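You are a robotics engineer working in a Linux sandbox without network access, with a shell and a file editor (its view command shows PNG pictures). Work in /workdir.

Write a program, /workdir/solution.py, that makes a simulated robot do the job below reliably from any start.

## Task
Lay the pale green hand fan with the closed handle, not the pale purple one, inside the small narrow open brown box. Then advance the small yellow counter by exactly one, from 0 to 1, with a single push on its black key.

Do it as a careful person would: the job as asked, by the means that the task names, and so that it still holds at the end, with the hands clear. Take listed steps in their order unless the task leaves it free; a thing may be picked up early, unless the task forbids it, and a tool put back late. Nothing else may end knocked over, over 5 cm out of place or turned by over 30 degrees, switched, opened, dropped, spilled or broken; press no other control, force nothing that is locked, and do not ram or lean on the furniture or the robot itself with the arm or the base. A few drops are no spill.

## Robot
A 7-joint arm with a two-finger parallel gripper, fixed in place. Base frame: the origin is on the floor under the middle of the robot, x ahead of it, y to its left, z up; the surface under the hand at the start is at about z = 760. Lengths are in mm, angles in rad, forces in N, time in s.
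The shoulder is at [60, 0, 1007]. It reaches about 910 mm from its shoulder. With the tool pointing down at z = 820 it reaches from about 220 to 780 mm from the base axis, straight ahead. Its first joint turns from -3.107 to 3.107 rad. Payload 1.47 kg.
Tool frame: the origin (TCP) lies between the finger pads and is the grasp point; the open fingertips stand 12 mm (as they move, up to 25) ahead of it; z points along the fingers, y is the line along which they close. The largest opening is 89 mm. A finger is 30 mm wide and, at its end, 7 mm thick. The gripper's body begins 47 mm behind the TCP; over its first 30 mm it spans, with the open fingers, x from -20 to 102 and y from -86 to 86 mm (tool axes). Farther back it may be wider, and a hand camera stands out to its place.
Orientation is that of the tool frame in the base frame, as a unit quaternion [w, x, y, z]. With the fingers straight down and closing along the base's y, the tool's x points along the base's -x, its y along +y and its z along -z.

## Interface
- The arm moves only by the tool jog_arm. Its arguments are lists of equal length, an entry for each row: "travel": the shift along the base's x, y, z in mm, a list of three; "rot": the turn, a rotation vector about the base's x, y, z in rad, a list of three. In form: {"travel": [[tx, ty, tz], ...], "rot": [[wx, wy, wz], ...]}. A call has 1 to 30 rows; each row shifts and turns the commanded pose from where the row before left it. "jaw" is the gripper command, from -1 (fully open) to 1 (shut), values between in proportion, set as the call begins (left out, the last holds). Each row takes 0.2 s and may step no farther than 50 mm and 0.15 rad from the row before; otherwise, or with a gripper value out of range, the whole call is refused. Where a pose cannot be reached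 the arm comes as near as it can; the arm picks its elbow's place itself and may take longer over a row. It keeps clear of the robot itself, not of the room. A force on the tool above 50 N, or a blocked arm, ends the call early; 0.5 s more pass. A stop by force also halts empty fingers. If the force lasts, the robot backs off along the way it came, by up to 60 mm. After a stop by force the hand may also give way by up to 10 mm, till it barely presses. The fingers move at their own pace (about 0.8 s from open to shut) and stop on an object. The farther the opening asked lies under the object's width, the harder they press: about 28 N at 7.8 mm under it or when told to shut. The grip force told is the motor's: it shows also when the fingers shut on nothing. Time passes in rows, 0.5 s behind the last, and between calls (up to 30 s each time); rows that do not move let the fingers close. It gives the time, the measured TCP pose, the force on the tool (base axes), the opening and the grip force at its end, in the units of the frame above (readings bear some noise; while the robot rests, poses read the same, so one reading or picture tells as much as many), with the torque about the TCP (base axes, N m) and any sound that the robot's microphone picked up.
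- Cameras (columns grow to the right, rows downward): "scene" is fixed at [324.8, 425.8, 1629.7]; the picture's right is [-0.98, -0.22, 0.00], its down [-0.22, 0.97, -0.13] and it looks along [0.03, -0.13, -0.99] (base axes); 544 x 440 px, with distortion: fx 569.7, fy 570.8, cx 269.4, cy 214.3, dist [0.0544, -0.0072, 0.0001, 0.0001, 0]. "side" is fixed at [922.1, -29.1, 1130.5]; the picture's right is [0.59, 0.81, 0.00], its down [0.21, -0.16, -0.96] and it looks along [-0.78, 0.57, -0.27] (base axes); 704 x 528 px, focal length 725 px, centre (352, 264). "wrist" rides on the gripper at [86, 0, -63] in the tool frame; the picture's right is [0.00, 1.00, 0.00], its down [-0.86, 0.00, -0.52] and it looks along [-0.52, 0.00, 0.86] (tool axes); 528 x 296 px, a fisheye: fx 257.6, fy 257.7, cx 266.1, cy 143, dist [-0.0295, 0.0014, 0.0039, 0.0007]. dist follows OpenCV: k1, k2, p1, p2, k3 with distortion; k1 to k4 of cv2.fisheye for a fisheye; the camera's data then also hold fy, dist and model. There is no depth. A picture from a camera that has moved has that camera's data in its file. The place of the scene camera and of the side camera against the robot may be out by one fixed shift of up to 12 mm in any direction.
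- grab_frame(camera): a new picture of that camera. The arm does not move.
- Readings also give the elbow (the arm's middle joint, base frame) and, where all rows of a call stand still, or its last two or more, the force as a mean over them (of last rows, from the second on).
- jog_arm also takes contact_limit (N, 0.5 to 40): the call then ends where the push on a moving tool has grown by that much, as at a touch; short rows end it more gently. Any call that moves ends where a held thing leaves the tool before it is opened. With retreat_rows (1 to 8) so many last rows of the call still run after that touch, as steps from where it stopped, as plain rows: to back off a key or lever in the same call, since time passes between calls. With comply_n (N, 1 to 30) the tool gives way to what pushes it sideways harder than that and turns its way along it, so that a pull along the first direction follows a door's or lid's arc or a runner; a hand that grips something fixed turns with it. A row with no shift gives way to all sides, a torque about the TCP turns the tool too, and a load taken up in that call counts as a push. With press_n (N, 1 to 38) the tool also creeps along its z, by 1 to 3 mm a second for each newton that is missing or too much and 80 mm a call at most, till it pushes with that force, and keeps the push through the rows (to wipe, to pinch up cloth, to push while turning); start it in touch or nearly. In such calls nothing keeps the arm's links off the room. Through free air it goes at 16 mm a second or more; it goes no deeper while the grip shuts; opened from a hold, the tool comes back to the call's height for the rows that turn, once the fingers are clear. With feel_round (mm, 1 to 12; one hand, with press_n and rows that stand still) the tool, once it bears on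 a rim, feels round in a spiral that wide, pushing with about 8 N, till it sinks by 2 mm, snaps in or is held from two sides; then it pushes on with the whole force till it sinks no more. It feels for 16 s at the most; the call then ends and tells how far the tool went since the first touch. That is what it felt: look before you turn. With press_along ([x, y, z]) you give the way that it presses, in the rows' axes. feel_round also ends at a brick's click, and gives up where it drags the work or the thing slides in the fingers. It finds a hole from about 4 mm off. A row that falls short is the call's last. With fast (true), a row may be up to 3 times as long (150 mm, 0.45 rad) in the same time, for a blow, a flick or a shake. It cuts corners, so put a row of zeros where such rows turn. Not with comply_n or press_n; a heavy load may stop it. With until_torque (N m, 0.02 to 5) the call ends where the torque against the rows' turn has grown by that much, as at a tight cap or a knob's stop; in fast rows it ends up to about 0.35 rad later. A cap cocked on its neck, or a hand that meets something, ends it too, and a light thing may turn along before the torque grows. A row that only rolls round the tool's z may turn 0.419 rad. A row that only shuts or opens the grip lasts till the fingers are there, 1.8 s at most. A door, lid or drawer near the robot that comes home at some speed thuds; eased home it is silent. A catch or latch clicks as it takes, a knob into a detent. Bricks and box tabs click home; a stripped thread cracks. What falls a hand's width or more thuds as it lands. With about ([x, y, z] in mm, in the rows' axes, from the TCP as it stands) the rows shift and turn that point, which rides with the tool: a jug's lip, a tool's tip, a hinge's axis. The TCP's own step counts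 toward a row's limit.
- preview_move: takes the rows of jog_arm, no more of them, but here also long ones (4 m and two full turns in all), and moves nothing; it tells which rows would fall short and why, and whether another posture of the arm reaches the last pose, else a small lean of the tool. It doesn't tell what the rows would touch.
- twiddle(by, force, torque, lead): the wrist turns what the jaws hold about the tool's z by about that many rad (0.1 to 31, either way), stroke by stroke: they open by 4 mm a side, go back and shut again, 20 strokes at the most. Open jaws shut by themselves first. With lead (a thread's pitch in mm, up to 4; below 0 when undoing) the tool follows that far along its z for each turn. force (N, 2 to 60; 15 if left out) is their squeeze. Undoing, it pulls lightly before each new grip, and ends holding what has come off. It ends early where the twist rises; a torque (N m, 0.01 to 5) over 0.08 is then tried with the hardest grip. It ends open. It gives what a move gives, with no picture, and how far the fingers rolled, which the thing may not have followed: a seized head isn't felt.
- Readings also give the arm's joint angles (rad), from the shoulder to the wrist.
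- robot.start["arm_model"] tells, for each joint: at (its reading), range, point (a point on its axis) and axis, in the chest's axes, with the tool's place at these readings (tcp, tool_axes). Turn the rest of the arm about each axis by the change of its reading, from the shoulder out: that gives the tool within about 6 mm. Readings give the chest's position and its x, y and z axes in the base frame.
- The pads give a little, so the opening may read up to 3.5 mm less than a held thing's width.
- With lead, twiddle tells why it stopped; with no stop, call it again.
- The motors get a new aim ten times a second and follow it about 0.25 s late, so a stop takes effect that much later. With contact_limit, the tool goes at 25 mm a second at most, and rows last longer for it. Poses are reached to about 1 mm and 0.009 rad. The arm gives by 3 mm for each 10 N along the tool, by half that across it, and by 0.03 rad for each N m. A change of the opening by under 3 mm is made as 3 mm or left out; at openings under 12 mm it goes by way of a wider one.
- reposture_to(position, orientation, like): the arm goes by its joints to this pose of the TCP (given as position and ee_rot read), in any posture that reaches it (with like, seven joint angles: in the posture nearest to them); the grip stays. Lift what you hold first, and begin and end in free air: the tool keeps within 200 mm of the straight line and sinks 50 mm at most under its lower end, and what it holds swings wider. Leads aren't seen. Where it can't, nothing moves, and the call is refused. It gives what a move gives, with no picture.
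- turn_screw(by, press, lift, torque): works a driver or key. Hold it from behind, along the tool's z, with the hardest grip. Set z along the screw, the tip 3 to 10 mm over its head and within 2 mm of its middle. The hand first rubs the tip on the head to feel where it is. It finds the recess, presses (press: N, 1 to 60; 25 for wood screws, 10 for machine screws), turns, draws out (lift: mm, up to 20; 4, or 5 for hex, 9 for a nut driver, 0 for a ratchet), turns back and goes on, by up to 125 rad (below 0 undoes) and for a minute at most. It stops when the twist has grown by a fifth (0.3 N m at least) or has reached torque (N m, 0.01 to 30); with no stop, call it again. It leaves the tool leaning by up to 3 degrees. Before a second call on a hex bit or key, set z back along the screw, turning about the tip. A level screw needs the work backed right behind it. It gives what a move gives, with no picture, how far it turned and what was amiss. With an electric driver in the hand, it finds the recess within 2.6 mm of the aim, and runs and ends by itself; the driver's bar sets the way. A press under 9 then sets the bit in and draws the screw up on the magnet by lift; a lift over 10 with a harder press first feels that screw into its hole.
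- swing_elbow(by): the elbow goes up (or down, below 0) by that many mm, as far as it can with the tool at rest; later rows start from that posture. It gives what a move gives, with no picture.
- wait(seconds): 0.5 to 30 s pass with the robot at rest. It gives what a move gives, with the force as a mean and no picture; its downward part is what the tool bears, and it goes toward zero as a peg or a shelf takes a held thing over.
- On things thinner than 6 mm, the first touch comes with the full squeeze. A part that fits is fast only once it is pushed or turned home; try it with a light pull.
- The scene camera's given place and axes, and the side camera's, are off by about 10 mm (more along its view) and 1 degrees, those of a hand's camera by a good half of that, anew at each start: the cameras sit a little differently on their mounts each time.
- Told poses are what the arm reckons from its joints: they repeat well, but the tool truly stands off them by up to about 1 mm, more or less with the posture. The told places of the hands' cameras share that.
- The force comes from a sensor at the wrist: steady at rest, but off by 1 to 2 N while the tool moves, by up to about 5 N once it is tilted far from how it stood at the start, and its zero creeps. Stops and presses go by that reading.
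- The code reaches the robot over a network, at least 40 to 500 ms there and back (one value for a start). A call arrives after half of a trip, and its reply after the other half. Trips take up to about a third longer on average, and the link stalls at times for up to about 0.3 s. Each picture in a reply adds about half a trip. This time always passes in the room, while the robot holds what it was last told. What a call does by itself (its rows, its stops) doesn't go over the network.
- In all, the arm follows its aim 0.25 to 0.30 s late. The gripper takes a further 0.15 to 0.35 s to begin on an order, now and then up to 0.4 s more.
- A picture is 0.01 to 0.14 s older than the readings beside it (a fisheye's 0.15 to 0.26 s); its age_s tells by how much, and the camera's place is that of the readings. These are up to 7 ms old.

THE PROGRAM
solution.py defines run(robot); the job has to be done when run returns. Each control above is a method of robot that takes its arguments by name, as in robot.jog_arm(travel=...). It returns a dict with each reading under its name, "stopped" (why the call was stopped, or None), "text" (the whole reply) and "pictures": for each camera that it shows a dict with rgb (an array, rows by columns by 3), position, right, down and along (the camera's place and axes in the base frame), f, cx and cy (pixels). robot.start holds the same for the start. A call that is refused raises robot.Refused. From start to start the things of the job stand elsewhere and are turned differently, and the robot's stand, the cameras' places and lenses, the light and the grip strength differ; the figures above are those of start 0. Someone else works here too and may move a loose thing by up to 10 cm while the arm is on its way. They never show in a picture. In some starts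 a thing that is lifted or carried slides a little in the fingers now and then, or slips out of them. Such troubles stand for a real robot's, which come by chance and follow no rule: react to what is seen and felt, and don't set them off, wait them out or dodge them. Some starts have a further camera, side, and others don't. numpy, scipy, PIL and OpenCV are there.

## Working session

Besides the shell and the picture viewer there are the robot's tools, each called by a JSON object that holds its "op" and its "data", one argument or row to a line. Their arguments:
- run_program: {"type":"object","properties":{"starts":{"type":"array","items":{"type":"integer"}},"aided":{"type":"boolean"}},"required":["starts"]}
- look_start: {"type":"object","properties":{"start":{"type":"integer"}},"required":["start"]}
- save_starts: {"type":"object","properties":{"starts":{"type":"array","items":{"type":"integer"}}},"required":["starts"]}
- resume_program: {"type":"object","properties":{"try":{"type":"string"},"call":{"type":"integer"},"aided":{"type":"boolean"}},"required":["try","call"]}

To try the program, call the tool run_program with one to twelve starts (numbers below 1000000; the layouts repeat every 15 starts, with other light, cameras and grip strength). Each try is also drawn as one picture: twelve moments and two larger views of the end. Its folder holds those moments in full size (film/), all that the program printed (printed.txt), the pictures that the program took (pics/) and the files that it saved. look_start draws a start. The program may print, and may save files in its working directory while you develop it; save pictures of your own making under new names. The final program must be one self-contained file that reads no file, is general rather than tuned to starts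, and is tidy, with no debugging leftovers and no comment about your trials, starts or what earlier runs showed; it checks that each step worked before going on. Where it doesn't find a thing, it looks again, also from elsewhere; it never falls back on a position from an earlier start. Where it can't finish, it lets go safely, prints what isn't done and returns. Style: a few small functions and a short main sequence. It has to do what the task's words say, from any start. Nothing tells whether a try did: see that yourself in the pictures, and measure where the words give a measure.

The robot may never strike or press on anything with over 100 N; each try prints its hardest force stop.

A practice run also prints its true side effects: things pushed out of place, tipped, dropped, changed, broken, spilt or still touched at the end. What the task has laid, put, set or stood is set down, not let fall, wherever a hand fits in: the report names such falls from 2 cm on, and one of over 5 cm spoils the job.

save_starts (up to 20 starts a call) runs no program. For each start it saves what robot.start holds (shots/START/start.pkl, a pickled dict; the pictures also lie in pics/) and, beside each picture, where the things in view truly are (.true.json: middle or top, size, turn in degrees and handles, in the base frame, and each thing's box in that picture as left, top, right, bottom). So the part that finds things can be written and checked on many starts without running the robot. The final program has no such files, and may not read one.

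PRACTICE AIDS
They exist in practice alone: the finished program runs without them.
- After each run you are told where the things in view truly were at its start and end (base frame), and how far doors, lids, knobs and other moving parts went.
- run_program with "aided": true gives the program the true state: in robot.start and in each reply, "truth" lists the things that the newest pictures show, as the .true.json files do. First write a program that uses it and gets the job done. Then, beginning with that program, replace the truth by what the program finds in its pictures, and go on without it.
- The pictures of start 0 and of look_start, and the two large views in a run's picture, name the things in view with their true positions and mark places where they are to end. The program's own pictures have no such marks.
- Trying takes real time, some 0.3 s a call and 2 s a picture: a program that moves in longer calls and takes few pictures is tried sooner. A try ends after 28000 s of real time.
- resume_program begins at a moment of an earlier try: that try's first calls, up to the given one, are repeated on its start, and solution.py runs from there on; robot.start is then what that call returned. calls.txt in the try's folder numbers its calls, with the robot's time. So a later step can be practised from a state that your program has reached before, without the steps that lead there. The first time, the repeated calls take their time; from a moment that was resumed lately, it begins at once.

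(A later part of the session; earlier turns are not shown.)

{"op": "run_program", "data": {
  "starts": [102,104,105,112,113,114,115,116,117,118]
}}

```text
start 102: the program ran to its end; ended at 69 s after 41 calls; force stops 0; side effects: none; picture: runs/013_start102/film.png
truly, at the start (base frame, mm): finished fan middle [601.0, 389.0, 792.0], turned 45.0 degrees; fan box top [707.0, 75.0, 761.0], turned -25.0 degrees; count key middle [496.0, 548.0, 785.0], slid to -0.0 (shut 0.0, open 2.0); fan box middle [707.0, 75.0, 795.0], turned -25.0 degrees; fan impeller middle [566.0, 354.0, 783.0], turned to 0.0 degrees (shut 0.0, open 360.0)
truly, at the end (base frame, mm): finished fan middle [708.0, 75.0, 796.0], turned 65.0 degrees; fan box top [708.0, 75.0, 761.0], turned -25.0 degrees; count key middle [497.0, 547.0, 785.0], slid to -0.0 (shut 0.0, open 2.0); zero key middle [526.0, 518.0, 785.0], slid to -0.0 (shut 0.0, open 2.0); tally counter middle [516.0, 545.0, 771.0], turned -45.0 degrees; air tester switch middle [605.0, 606.0, 811.0], turned to 0.0 degrees (shut 0.0, open 90.0); bare fan housing middle [256.0, 750.0, 792.0], turned 147.0 degrees; cooler plug middle [236.0, 766.0, 797.0], turned to -0.0 degrees (shut 0.0, open 170.0); battery plug middle [241.0, 773.0, 794.0], turned to -0.0 degrees (shut 0.0, open 170.0); wired board middle [180.0, 718.0, 783.0], turned -57.0 degrees; wired fan middle [165.0, 741.0, 792.0], turned -57.0 degrees
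truly, parts that move: count key slides from 0 (shut) to 2 (open) mm: -0 at the start, -0 to -0 on the way, -0 at the end; fan impeller turns from 0 (shut) to 360 (open) degrees: 0 at the start, -3.3 to 0 on the way, -3.3 at the end; green fan power button slides from 0 (shut) to 1 (open) mm: -0 at the start, -0 to -0 on the way, -0 at the end; purple fan power button slides from 0 (shut) to 1 (open) mm: -0 at the start, -0 to -0 on the way, -0 at the end; bench scale tare button slides from 0 (shut) to 2 (open) mm: -0 at the start, -0 to -0 on the way, -0 at the end; zero key slides from 0 (shut) to 2 (open) mm: -0 at the start, -0 to -0 on the way, -0 at the end; air tester switch turns from 0 (shut) to 90 (open) degrees: 0 at the start, 0 to 0 on the way, 0 at the end; cooler plug turns from 0 (shut) to 170 (open) degrees: -0 at the start, -0 to -0 on the way, -0 at the end

start 104: the program ran to its end; ended at 91 s after 41 calls; force stops 0; side effects: none; picture: runs/013_start104/film.png
truly, at the start (base frame, mm): finished fan middle [566.0, 425.0, 792.0], turned 45.0 degrees; fan box top [802.0, 112.0, 761.0], turned 32.0 degrees; count key middle [461.0, 583.0, 785.0], slid to -0.0 (shut 0.0, open 2.0); fan impeller middle [530.0, 389.0, 783.0], turned to 0.0 degrees (shut 0.0, open 360.0); handle cover middle [586.0, 445.0, 790.0], turned 45.0 degrees; green fan power button middle [593.0, 452.0, 794.0], slid to -0.0 (shut 0.0, open 1.0)
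truly, at the end (base frame, mm): finished fan middle [804.0, 112.0, 796.0], turned -58.0 degrees; fan box top [800.0, 111.0, 761.0], turned 32.0 degrees; count key middle [461.0, 583.0, 785.0], slid to -0.0 (shut 0.0, open 2.0); zero key middle [490.0, 554.0, 785.0], slid to -0.0 (shut 0.0, open 2.0); tally counter middle [481.0, 580.0, 771.0], turned -45.0 degrees; air tester switch middle [570.0, 641.0, 811.0], turned to 0.0 degrees (shut 0.0, open 90.0); vane wheel middle [763.0, 594.0, 985.0], turned to 0.0 degrees (shut 0.0, open 360.0); bare fan housing middle [220.0, 786.0, 792.0], turned 147.0 degrees; motor plug middle [192.0, 785.0, 792.0], turned to -0.0 degrees (shut 0.0, open 170.0); cooler plug middle [200.0, 802.0, 797.0], turned to -0.0 degrees (shut 0.0, open 170.0); battery plug middle [205.0, 809.0, 794.0], turned to -0.0 degrees (shut 0.0, open 170.0); wired board middle [144.0, 754.0, 783.0], turned -57.0 degrees; wired fan middle [129.0, 776.0, 792.0], turned -57.0 degrees
truly, parts that move: count key slides from 0 (shut) to 2 (open) mm: -0 at the start, -0 to -0 on the way, -0 at the end; fan impeller turns from 0 (shut) to 360 (open) degrees: 0 at the start, -0.1 to 4.6 on the way, 4.4 at the end; green fan power button slides from 0 (shut) to 1 (open) mm: -0 at the start, -0 to -0 on the way, -0 at the end; zero key slides from 0 (shut) to 2 (open) mm: -0 at the start, -0 to -0 on the way, -0 at the end; vane wheel turns from 0 (shut) to 360 (open) degrees: 0 at the start, 0 to 0 on the way, 0 at the end; purple fan power button slides from 0 (shut) to 1 (open) mm: -0 at the start, -0 to -0 on the way, -0 at the end; bench scale tare button slides from 0 (shut) to 2 (open) mm: -0 at the start, -0 to -0 on the way, -0 at the end; air tester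 switch turns from 0 (shut) to 90 (open) degrees: 0 at the start, 0 to 0 on the way, 0 at the end

start 105: the program ran to its end; ended at 86 s after 58 calls; force stops 0; side effects: none; picture: runs/013_start105/film.png
truly, at the start (base frame, mm): finished fan middle [530.0, 389.0, 792.0], turned 45.0 degrees; fan box top [370.0, 407.0, 761.0], turned 125.0 degrees; count key middle [425.0, 547.0, 785.0], slid to -0.0 (shut 0.0, open 2.0); fan box middle [370.0, 407.0, 795.0], turned 125.0 degrees; fan impeller middle [495.0, 354.0, 783.0], turned to 0.0 degrees (shut 0.0, open 360.0); zero key middle [454.0, 518.0, 785.0], slid to -0.0 (shut 0.0, open 2.0); tally counter middle [445.0, 545.0, 771.0], turned -45.0 degrees; handle cover middle [551.0, 410.0, 790.0], turned 45.0 degrees
truly, at the end (base frame, mm): finished fan middle [372.0, 409.0, 796.0], turned 35.0 degrees; fan box top [370.0, 407.0, 761.0], turned 125.0 degrees; count key middle [426.0, 547.0, 785.0], slid to -0.0 (shut 0.0, open 2.0); zero key middle [455.0, 518.0, 785.0], slid to -0.0 (shut 0.0, open 2.0); tally counter middle [445.0, 545.0, 771.0], turned -45.0 degrees; air tester switch middle [534.0, 605.0, 811.0], turned to 0.0 degrees (shut 0.0, open 90.0); green fan power button middle [404.0, 431.0, 798.0], slid to -0.0 (shut 0.0, open 1.0); handle cover middle [395.0, 425.0, 793.0], turned 35.0 degrees; fan box middle [370.0, 407.0, 795.0], turned 125.0 degrees; fan impeller middle [330.0, 380.0, 787.0], turned to 1.4 degrees (shut 0.0, open 360.0); bare fan housing middle [185.0, 750.0, 792.0], turned 147.0 degrees; motor plug middle [156.0, 750.0, 792.0], turned to -0.0 degrees (shut 0.0, open 170.0); cooler plug middle [165.0, 766.0, 797.0], turned to -0.0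 degrees (shut 0.0, open 170.0); battery plug middle [170.0, 773.0, 794.0], turned to -0.0 degrees (shut 0.0, open 170.0); wired board middle [109.0, 718.0, 783.0], turned -57.0 degrees; wired fan middle [94.0, 741.0, 792.0], turned -57.0 degrees
truly, parts that move: count key slides from 0 (shut) to 2 (open) mm: -0 at the start, -0 to -0 on the way, -0 at the end; fan impeller turns from 0 (shut) to 360 (open) degrees: 0 at the start, -0.3 to 1.4 on the way, 1.4 at the end; zero key slides from 0 (shut) to 2 (open) mm: -0 at the start, -0 to -0 on the way, -0 at the end; air tester switch turns from 0 (shut) to 90 (open) degrees: 0 at the start, 0 to 0 on the way, 0 at the end; green fan power button slides from 0 (shut) to 1 (open) mm: -0 at the start, -0 to -0 on the way, -0 at the end; motor plug turns from 0 (shut) to 170 (open) degrees: -0 at the start, -0 to -0 on the way, -0 at the end; cooler plug turns from 0 (shut) to 170 (open) degrees: -0 at the start, -0 to -0 on the way, -0 at the end; battery plug turns from 0 (shut) to 170 (open) degrees: -0 at the start, -0 to -0 on the way, -0 at the end
Trying again: the fan slipped out of the fingers

start 112: the program ran to its end; ended at 72 s after 41 calls; force stops 0; side effects: none; picture: runs/013_start112/film.png
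truly, at the start (base frame, mm): finished fan middle [550.0, 150.0, 792.0], turned 0.0 degrees; fan box top [690.0, -79.0, 761.0], turned -77.0 degrees; count key middle [588.0, 336.0, 785.0], slid to -0.0 (shut 0.0, open 2.0)
truly, at the end (base frame, mm): finished fan middle [692.0, -79.0, 796.0], turned 13.0 degrees; fan box top [690.0, -79.0, 761.0], turned -77.0 degrees; count key middle [588.0, 336.0, 785.0], slid to -0.0 (shut 0.0, open 2.0); zero key middle [588.0, 295.0, 785.0], slid to -0.0 (shut 0.0, open 2.0); tally counter middle [600.0, 320.0, 771.0], turned -90.0 degrees; air tester switch middle [706.0, 300.0, 811.0], turned to 0.0 degrees (shut 0.0, open 90.0); vane wheel middle [810.0, 130.0, 985.0], turned to 0.0 degrees (shut 0.0, open 360.0); bare fan housing middle [562.0, 649.0, 792.0], turned 102.0 degrees; motor plug middle [541.0, 669.0, 792.0], turned to -0.0 degrees (shut 0.0, open 170.0); wired board middle [485.0, 681.0, 783.0], turned -102.0 degrees; wired fan middle [491.0, 707.0, 792.0], turned -102.0 degrees; handle cover middle [719.0, -73.0, 793.0], turned 13.0 degrees; green fan power button middle [730.0, -70.0, 798.0], slid to -0.0 (shut 0.0, open 1.0); fan box middle [690.0, -79.0, 795.0], turned -77.0 degrees; fan impeller middle [642.0, -90.0, 787.0], turned to -2.5 degrees (shut 0.0, open 360.0)
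truly, parts that move: count key slides from 0 (shut) to 2 (open) mm: -0 at the start, -0 to -0 on the way, -0 at the end; zero key slides from 0 (shut) to 2 (open) mm: -0 at the start, -0 to -0 on the way, -0 at the end; purple fan power button slides from 0 (shut) to 1 (open) mm: -0 at the start, -0 to -0 on the way, -0 at the end; fan impeller turns from 0 (shut) to 360 (open) degrees: -0 at the start, -0 to -0 on the way, -0 at the end; vane wheel turns from 0 (shut) to 360 (open) degrees: 0 at the start, 0 to 0 on the way, 0 at the end; green fan power button slides from 0 (shut) to 1 (open) mm: -0 at the start, -0 to -0 on the way, -0 at the end; fan impeller turns from 0 (shut) to 360 (open) degrees: 0 at the start, 0 to 0.1 on the way, 0.1 at the end; air tester switch turns from 0 (shut) to 90 (open) degrees: 0 at the start, 0 to 0 on the way, 0 at the end

start 113: the program ran to its end; ended at 77 s after 41 calls; force stops 0; side effects: none; picture: runs/013_start113/film.png
truly, at the start (base frame, mm): finished fan middle [495.0, 354.0, 792.0], turned 45.0 degrees; fan box top [718.0, 32.0, 761.0], turned -77.0 degrees; count key middle [390.0, 512.0, 785.0], slid to -0.0 (shut 0.0, open 2.0); fan impeller middle [459.0, 318.0, 783.0], turned to 0.0 degrees (shut 0.0, open 360.0); handle cover middle [515.0, 374.0, 790.0], turned 45.0 degrees; zero key middle [419.0, 483.0, 785.0], slid to -0.0 (shut 0.0, open 2.0); tally counter middle [410.0, 509.0, 771.0], turned -45.0 degrees; air tester switch middle [499.0, 570.0, 811.0], turned to 0.0 degrees (shut 0.0, open 90.0); vane wheel middle [693.0, 524.0, 985.0], turned to 0.0 degrees (shut 0.0, open 360.0)
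truly, at the end (base frame, mm): finished fan middle [718.0, 32.0, 796.0], turned 12.0 degrees; fan box top [718.0, 32.0, 761.0], turned -77.0 degrees; count key middle [390.0, 512.0, 785.0], slid to -0.0 (shut 0.0, open 2.0); zero key middle [419.0, 483.0, 785.0], slid to -0.0 (shut 0.0, open 2.0); tally counter middle [410.0, 509.0, 771.0], turned -45.0 degrees; air tester switch middle [499.0, 570.0, 811.0], turned to 0.0 degrees (shut 0.0, open 90.0); vane wheel middle [693.0, 524.0, 985.0], turned to 0.0 degrees (shut 0.0, open 360.0); bare fan housing middle [150.0, 715.0, 792.0], turned 147.0 degrees; motor plug middle [121.0, 714.0, 792.0], turned to -0.0 degrees (shut 0.0, open 170.0); cooler plug middle [130.0, 731.0, 797.0], turned to -0.0 degrees (shut 0.0, open 170.0); battery plug middle [135.0, 738.0, 794.0], turned to -0.0 degrees (shut 0.0, open 170.0); wired board middle [74.0, 683.0, 783.0], turned -57.0 degrees; wired fan middle [59.0, 706.0, 792.0], turned -57.0 degrees
truly, parts that move: count key slides from 0 (shut) to 2 (open) mm: -0 at the start, -0 to -0 on the way, -0 at the end; fan impeller turns from 0 (shut) to 360 (open) degrees: 0 at the start, -0.1 to 0 on the way, -0.1 at the end; zero key slides from 0 (shut) to 2 (open) mm: -0 at the start, -0 to -0 on the way, -0 at the end; air tester switch turns from 0 (shut) to 90 (open) degrees: 0 at the start, 0 to 0 on the way, 0 at the end; vane wheel turns from 0 (shut) to 360 (open) degrees: 0 at the start, 0 to 0 on the way, 0 at the end; bench scale tare button slides from 0 (shut) to 2 (open) mm: -0 at the start, -0 to -0 on the way, -0 at the end; purple fan power button slides from 0 (shut) to 1 (open) mm: -0 at the start, -0 to -0 on the way, -0 at the end; green fan power button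 slides from 0 (shut) to 1 (open) mm: -0 at the start, -0 to -0 on the way, -0 at the end

start 114: the program ran to its end; ended at 107 s after 57 calls; force stops 0; side effects: none; picture: runs/013_start114/film.png
truly, at the start (base frame, mm): finished fan middle [495.0, 425.0, 792.0], turned 45.0 degrees; fan box top [667.0, 246.0, 761.0], turned -125.0 degrees; count key middle [390.0, 583.0, 785.0], slid to -0.0 (shut 0.0, open 2.0); fan box middle [667.0, 246.0, 795.0], turned -125.0 degrees
truly, at the end (base frame, mm): finished fan middle [668.0, 247.0, 796.0], turned -36.0 degrees; count key middle [390.0, 583.0, 785.0], slid to -0.0 (shut 0.0, open 2.0); zero key middle [419.0, 554.0, 785.0], slid to -0.0 (shut 0.0, open 2.0); tally counter middle [410.0, 580.0, 771.0], turned -45.0 degrees; air tester switch middle [499.0, 641.0, 811.0], turned to 0.0 degrees (shut 0.0, open 90.0); vane wheel middle [693.0, 594.0, 985.0], turned to 0.0 degrees (shut 0.0, open 360.0); bare fan housing middle [150.0, 786.0, 792.0], turned 147.0 degrees; motor plug middle [121.0, 785.0, 792.0], turned to -0.0 degrees (shut 0.0, open 170.0); cooler plug middle [130.0, 802.0, 797.0], turned to -0.0 degrees (shut 0.0, open 170.0); battery plug middle [135.0, 809.0, 794.0], turned to -0.0 degrees (shut 0.0, open 170.0); wired board middle [74.0, 754.0, 783.0], turned -57.0 degrees; wired fan middle [59.0, 776.0, 792.0], turned -57.0 degrees
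truly, parts that move: count key slides from 0 (shut) to 2 (open) mm: -0 at the start, -0 to -0 on the way, -0 at the end; green fan power button slides from 0 (shut) to 1 (open) mm: -0 at the start, -0 to -0 on the way, -0 at the end; fan impeller turns from 0 (shut) to 360 (open) degrees: 0 at the start, 0 to 4.6 on the way, 4.6 at the end; bench scale tare button slides from 0 (shut) to 2 (open) mm: -0 at the start, -0 to -0 on the way, -0 at the end; vane wheel turns from 0 (shut) to 360 (open) degrees: 0 at the start, 0 to 0 on the way, 0 at the end; purple fan power button slides from 0 (shut) to 1 (open) mm: -0 at the start, -0 to -0 on the way, -0 at the end; zero key slides from 0 (shut) to 2 (open) mm: -0 at the start, -0 to -0 on the way, -0 at the end; air tester switch turns from 0 (shut) to 90 (open) degrees: 0 at the start, 0 to 0 on the way, 0 at the end
Trying again: the fan slipped out of the fingers

start 115: the program ran to its end; ended at 72 s after 41 calls; force stops 0; side effects: none; picture: runs/013_start115/film.png
truly, at the start (base frame, mm): finished fan middle [601.0, 389.0, 792.0], turned 45.0 degrees; fan box top [711.0, 220.0, 761.0], turned -124.0 degrees; count key middle [496.0, 547.0, 785.0], slid to -0.0 (shut 0.0, open 2.0); fan impeller middle [566.0, 354.0, 783.0], turned to 0.0 degrees (shut 0.0, open 360.0); zero key middle [525.0, 518.0, 785.0], slid to -0.0 (shut 0.0, open 2.0); handle cover middle [622.0, 409.0, 790.0], turned 45.0 degrees; green fan power button middle [629.0, 417.0, 794.0], slid to -0.0 (shut 0.0, open 1.0); tally counter middle [516.0, 544.0, 771.0], turned -45.0 degrees; air tester switch middle [605.0, 605.0, 811.0], turned to 0.0 degrees (shut 0.0, open 90.0); fan box middle [711.0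, 220.0, 795.0], turned -124.0 degrees
truly, at the end (base frame, mm): finished fan middle [710.0, 222.0, 796.0], turned -34.0 degrees; fan box top [711.0, 220.0, 761.0], turned -124.0 degrees; count key middle [497.0, 547.0, 785.0], slid to -0.0 (shut 0.0, open 2.0); zero key middle [525.0, 518.0, 785.0], slid to -0.0 (shut 0.0, open 2.0); tally counter middle [516.0, 544.0, 771.0], turned -45.0 degrees; air tester switch middle [605.0, 605.0, 811.0], turned to 0.0 degrees (shut 0.0, open 90.0); vane wheel middle [799.0, 559.0, 985.0], turned to 0.0 degrees (shut 0.0, open 360.0); bare fan housing middle [256.0, 750.0, 792.0], turned 147.0 degrees; cooler plug middle [236.0, 766.0, 797.0], turned to -0.0 degrees (shut 0.0, open 170.0); battery plug middle [241.0, 773.0, 794.0], turned to -0.0 degrees (shut 0.0, open 170.0); fan impeller middle [668.0, 250.0, 787.0], turned to 4.2 degrees (shut 0.0, open 360.0); wired board middle [180.0, 718.0, 783.0], turned -57.0 degrees; wired fan middle [165.0, 741.0, 792.0], turned -57.0 degrees; fan box middle [711.0, 220.0, 795.0], turned -124.0 degrees; handle cover middle [734.0, 206.0, 793.0], turned -34.0 degrees; green fan power button middle [743.0, 200.0, 798.0], slid to -0.0 (shut 0.0, open 1.0)
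truly, parts that move: count key slides from 0 (shut) to 2 (open) mm: -0 at the start, -0 to -0 on the way, -0 at the end; fan impeller turns from 0 (shut) to 360 (open) degrees: 0 at the start, 0 to 4.3 on the way, 4.2 at the end; zero key slides from 0 (shut) to 2 (open) mm: -0 at the start, -0 to -0 on the way, -0 at the end; green fan power button slides from 0 (shut) to 1 (open) mm: -0 at the start, -0 to -0 on the way, -0 at the end; air tester switch turns from 0 (shut) to 90 (open) degrees: 0 at the start, 0 to 0 on the way, 0 at the end; vane wheel turns from 0 (shut) to 360 (open) degrees: 0 at the start, 0 to 0 on the way, 0 at the end; purple fan power button slides from 0 (shut) to 1 (open) mm: -0 at the start, -0 to -0 on the way, -0 at the end; cooler plug turns from 0 (shut) to 170 (open) degrees: -0 at the start, -0 to -0 on the way, -0 at the end

start 116: the program ran to its end; ended at 76 s after 41 calls; force stops 0; side effects: none; picture: runs/013_start116/film.png
truly, at the start (base frame, mm): finished fan middle [566.0, 354.0, 792.0], turned 45.0 degrees; fan box top [737.0, 218.0, 761.0], turned -155.0 degrees; count key middle [461.0, 512.0, 785.0], slid to -0.0 (shut 0.0, open 2.0); fan impeller middle [530.0, 318.0, 783.0], turned to 0.0 degrees (shut 0.0, open 360.0); handle cover middle [586.0, 374.0, 790.0], turned 45.0 degrees; green fan power button middle [593.0, 382.0, 794.0], slid to -0.0 (shut 0.0, open 1.0); zero key middle [490.0, 483.0, 785.0], slid to -0.0 (shut 0.0, open 2.0); tally counter middle [481.0, 509.0, 771.0], turned -45.0 degrees; air tester switch middle [570.0, 570.0, 811.0], turned to 0.0 degrees (shut 0.0, open 90.0); fan box middle [737.0, 218.0, 795.0], turned -155.0 degrees; vane wheel middle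 [763.0, 524.0, 985.0], turned to 0.0 degrees (shut 0.0, open 360.0)
truly, at the end (base frame, mm): finished fan middle [737.0, 220.0, 796.0], turned -65.0 degrees; fan box top [737.0, 218.0, 761.0], turned -155.0 degrees; count key middle [461.0, 512.0, 785.0], slid to -0.0 (shut 0.0, open 2.0); zero key middle [490.0, 483.0, 785.0], slid to -0.0 (shut 0.0, open 2.0); tally counter middle [481.0, 509.0, 771.0], turned -45.0 degrees; air tester switch middle [570.0, 570.0, 811.0], turned to 0.0 degrees (shut 0.0, open 90.0); vane wheel middle [763.0, 524.0, 985.0], turned to 0.0 degrees (shut 0.0, open 360.0); bare fan housing middle [220.0, 715.0, 792.0], turned 147.0 degrees; cooler plug middle [200.0, 731.0, 797.0], turned to -0.0 degrees (shut 0.0, open 170.0); battery plug middle [205.0, 738.0, 794.0], turned to -0.0 degrees (shut 0.0, open 170.0); fan impeller middle [715.0, 265.0, 787.0], turned to 6.7 degrees (shut 0.0, open 360.0); wired board middle [144.0, 683.0, 783.0], turned -57.0 degrees; wired fan middle [129.0, 706.0, 792.0], turned -57.0 degrees; fan box middle [737.0, 218.0, 795.0], turned -155.0 degrees; handle cover middle [749.0, 194.0, 793.0], turned -65.0 degrees
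truly, parts that move: count key slides from 0 (shut) to 2 (open) mm: -0 at the start, -0 to -0 on the way, -0 at the end; fan impeller turns from 0 (shut) to 360 (open) degrees: 0 at the start, 0 to 6.7 on the way, 6.7 at the end; green fan power button slides from 0 (shut) to 1 (open) mm: -0 at the start, -0 to -0 on the way, -0 at the end; zero key slides from 0 (shut) to 2 (open) mm: -0 at the start, -0 to -0 on the way, -0 at the end; air tester switch turns from 0 (shut) to 90 (open) degrees: 0 at the start, 0 to 0 on the way, 0 at the end; vane wheel turns from 0 (shut) to 360 (open) degrees: 0 at the start, 0 to 0 on the way, 0 at the end; purple fan power button slides from 0 (shut) to 1 (open) mm: -0 at the start, -0 to -0 on the way, -0 at the end; cooler plug turns from 0 (shut) to 170 (open) degrees: -0 at the start, -0 to -0 on the way, -0 at the end

start 117: the program ran to its end; ended at 76 s after 41 calls; force stops 0; side effects: none; picture: runs/013_start117/film.png
truly, at the start (base frame, mm): finished fan middle [601.0, 389.0, 792.0], turned 45.0 degrees; fan box top [707.0, 75.0, 761.0], turned -25.0 degrees; count key middle [496.0, 548.0, 785.0], slid to -0.0 (shut 0.0, open 2.0)
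truly, at the end (base frame, mm): finished fan middle [707.0, 74.0, 796.0], turned 66.0 degrees; fan box top [707.0, 75.0, 761.0], turned -25.0 degrees; count key middle [496.0, 547.0, 785.0], slid to -0.0 (shut 0.0, open 2.0); zero key middle [525.0, 518.0, 785.0], slid to -0.0 (shut 0.0, open 2.0); tally counter middle [516.0, 545.0, 771.0], turned -45.0 degrees; air tester switch middle [605.0, 606.0, 811.0], turned to 0.0 degrees (shut 0.0, open 90.0); vane wheel middle [799.0, 559.0, 985.0], turned to 0.0 degrees (shut 0.0, open 360.0); bare fan housing middle [256.0, 750.0, 792.0], turned 147.0 degrees; cooler plug middle [236.0, 766.0, 797.0], turned to -0.0 degrees (shut 0.0, open 170.0); battery plug middle [241.0, 773.0, 794.0], turned to -0.0 degrees (shut 0.0, open 170.0); wired board middle [180.0, 718.0, 783.0], turned -57.0 degrees; wired fan middle [165.0, 741.0, 792.0], turned -57.0 degrees
truly, parts that move: count key slides from 0 (shut) to 2 (open) mm: -0 at the start, -0 to -0 on the way, -0 at the end; fan impeller turns from 0 (shut) to 360 (open) degrees: 0 at the start, -3.3 to 0 on the way, -3.3 at the end; green fan power button slides from 0 (shut) to 1 (open) mm: -0 at the start, -0 to -0 on the way, -0 at the end; purple fan power button slides from 0 (shut) to 1 (open) mm: -0 at the start, -0 to -0 on the way, -0 at the end; zero key slides from 0 (shut) to 2 (open) mm: -0 at the start, -0 to -0 on the way, -0 at the end; air tester switch turns from 0 (shut) to 90 (open) degrees: 0 at the start, 0 to 0 on the way, 0 at the end; vane wheel turns from 0 (shut) to 360 (open) degrees: 0 at the start, 0 to 0 on the way, 0 at the end; bench scale tare button slides from 0 (shut) to 2 (open) mm: -0 at the start, -0 to -0 on the way, -0 at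 the end

start 118: the program ran to its end; ended at 79 s after 41 calls; force stops 0; side effects: none; picture: runs/013_start118/film.png
truly, at the start (base frame, mm): finished fan middle [495.0, 425.0, 792.0], turned 45.0 degrees; fan box top [631.0, 299.0, 761.0], turned 84.0 degrees; count key middle [390.0, 583.0, 785.0], slid to -0.0 (shut 0.0, open 2.0); fan impeller middle [459.0, 389.0, 783.0], turned to 0.0 degrees (shut 0.0, open 360.0); handle cover middle [515.0, 445.0, 790.0], turned 45.0 degrees; green fan power button middle [523.0, 452.0, 794.0], slid to -0.0 (shut 0.0, open 1.0); zero key middle [419.0, 554.0, 785.0], slid to -0.0 (shut 0.0, open 2.0); tally counter middle [410.0, 580.0, 771.0], turned -45.0 degrees; fan box middle [631.0, 299.0, 795.0], turned 84.0 degrees; air tester switch middle [499.0, 641.0, 811.0], turned to 0.0 degrees (shut 0.0, open 90.0)
truly, at the end (base frame, mm): finished fan middle [632.0, 301.0, 796.0], turned -7.0 degrees; fan box top [631.0, 300.0, 761.0], turned 84.0 degrees; count key middle [390.0, 583.0, 785.0], slid to -0.0 (shut 0.0, open 2.0); zero key middle [419.0, 554.0, 785.0], slid to -0.0 (shut 0.0, open 2.0); tally counter middle [410.0, 580.0, 771.0], turned -45.0 degrees; air tester switch middle [499.0, 641.0, 811.0], turned to 0.0 degrees (shut 0.0, open 90.0); bare fan housing middle [150.0, 786.0, 792.0], turned 147.0 degrees; motor plug middle [121.0, 785.0, 792.0], turned to -0.0 degrees (shut 0.0, open 170.0); fan impeller middle [582.0, 307.0, 787.0], turned to 2.0 degrees (shut 0.0, open 360.0); cooler plug middle [130.0, 802.0, 797.0], turned to -0.0 degrees (shut 0.0, open 170.0); battery plug middle [135.0, 809.0, 794.0], turned to -0.0 degrees (shut 0.0, open 170.0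); wired board middle [74.0, 754.0, 783.0], turned -57.0 degrees; fan box middle [631.0, 300.0, 795.0], turned 84.0 degrees; wired fan middle [59.0, 776.0, 792.0], turned -57.0 degrees; handle cover middle [660.0, 297.0, 793.0], turned -7.0 degrees; green fan power button middle [670.0, 296.0, 798.0], slid to -0.0 (shut 0.0, open 1.0)
truly, parts that move: count key slides from 0 (shut) to 2 (open) mm: -0 at the start, -0 to -0 on the way, -0 at the end; fan impeller turns from 0 (shut) to 360 (open) degrees: 0 at the start, 0 to 2 on the way, 2 at the end; green fan power button slides from 0 (shut) to 1 (open) mm: -0 at the start, -0 to -0 on the way, -0 at the end; zero key slides from 0 (shut) to 2 (open) mm: -0 at the start, -0 to -0 on the way, -0 at the end; air tester switch turns from 0 (shut) to 90 (open) degrees: 0 at the start, 0 to 0 on the way, 0 at the end; purple fan power button slides from 0 (shut) to 1 (open) mm: -0 at the start, -0 to -0 on the way, -0 at the end; fan impeller turns from 0 (shut) to 360 (open) degrees: -0 at the start, -0 to -0 on the way, -0 at the end; fan impeller turns from 0 (shut) to 360 (open) degrees: 0 at the start, 0 to 0 on the way, -0 at the end
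```

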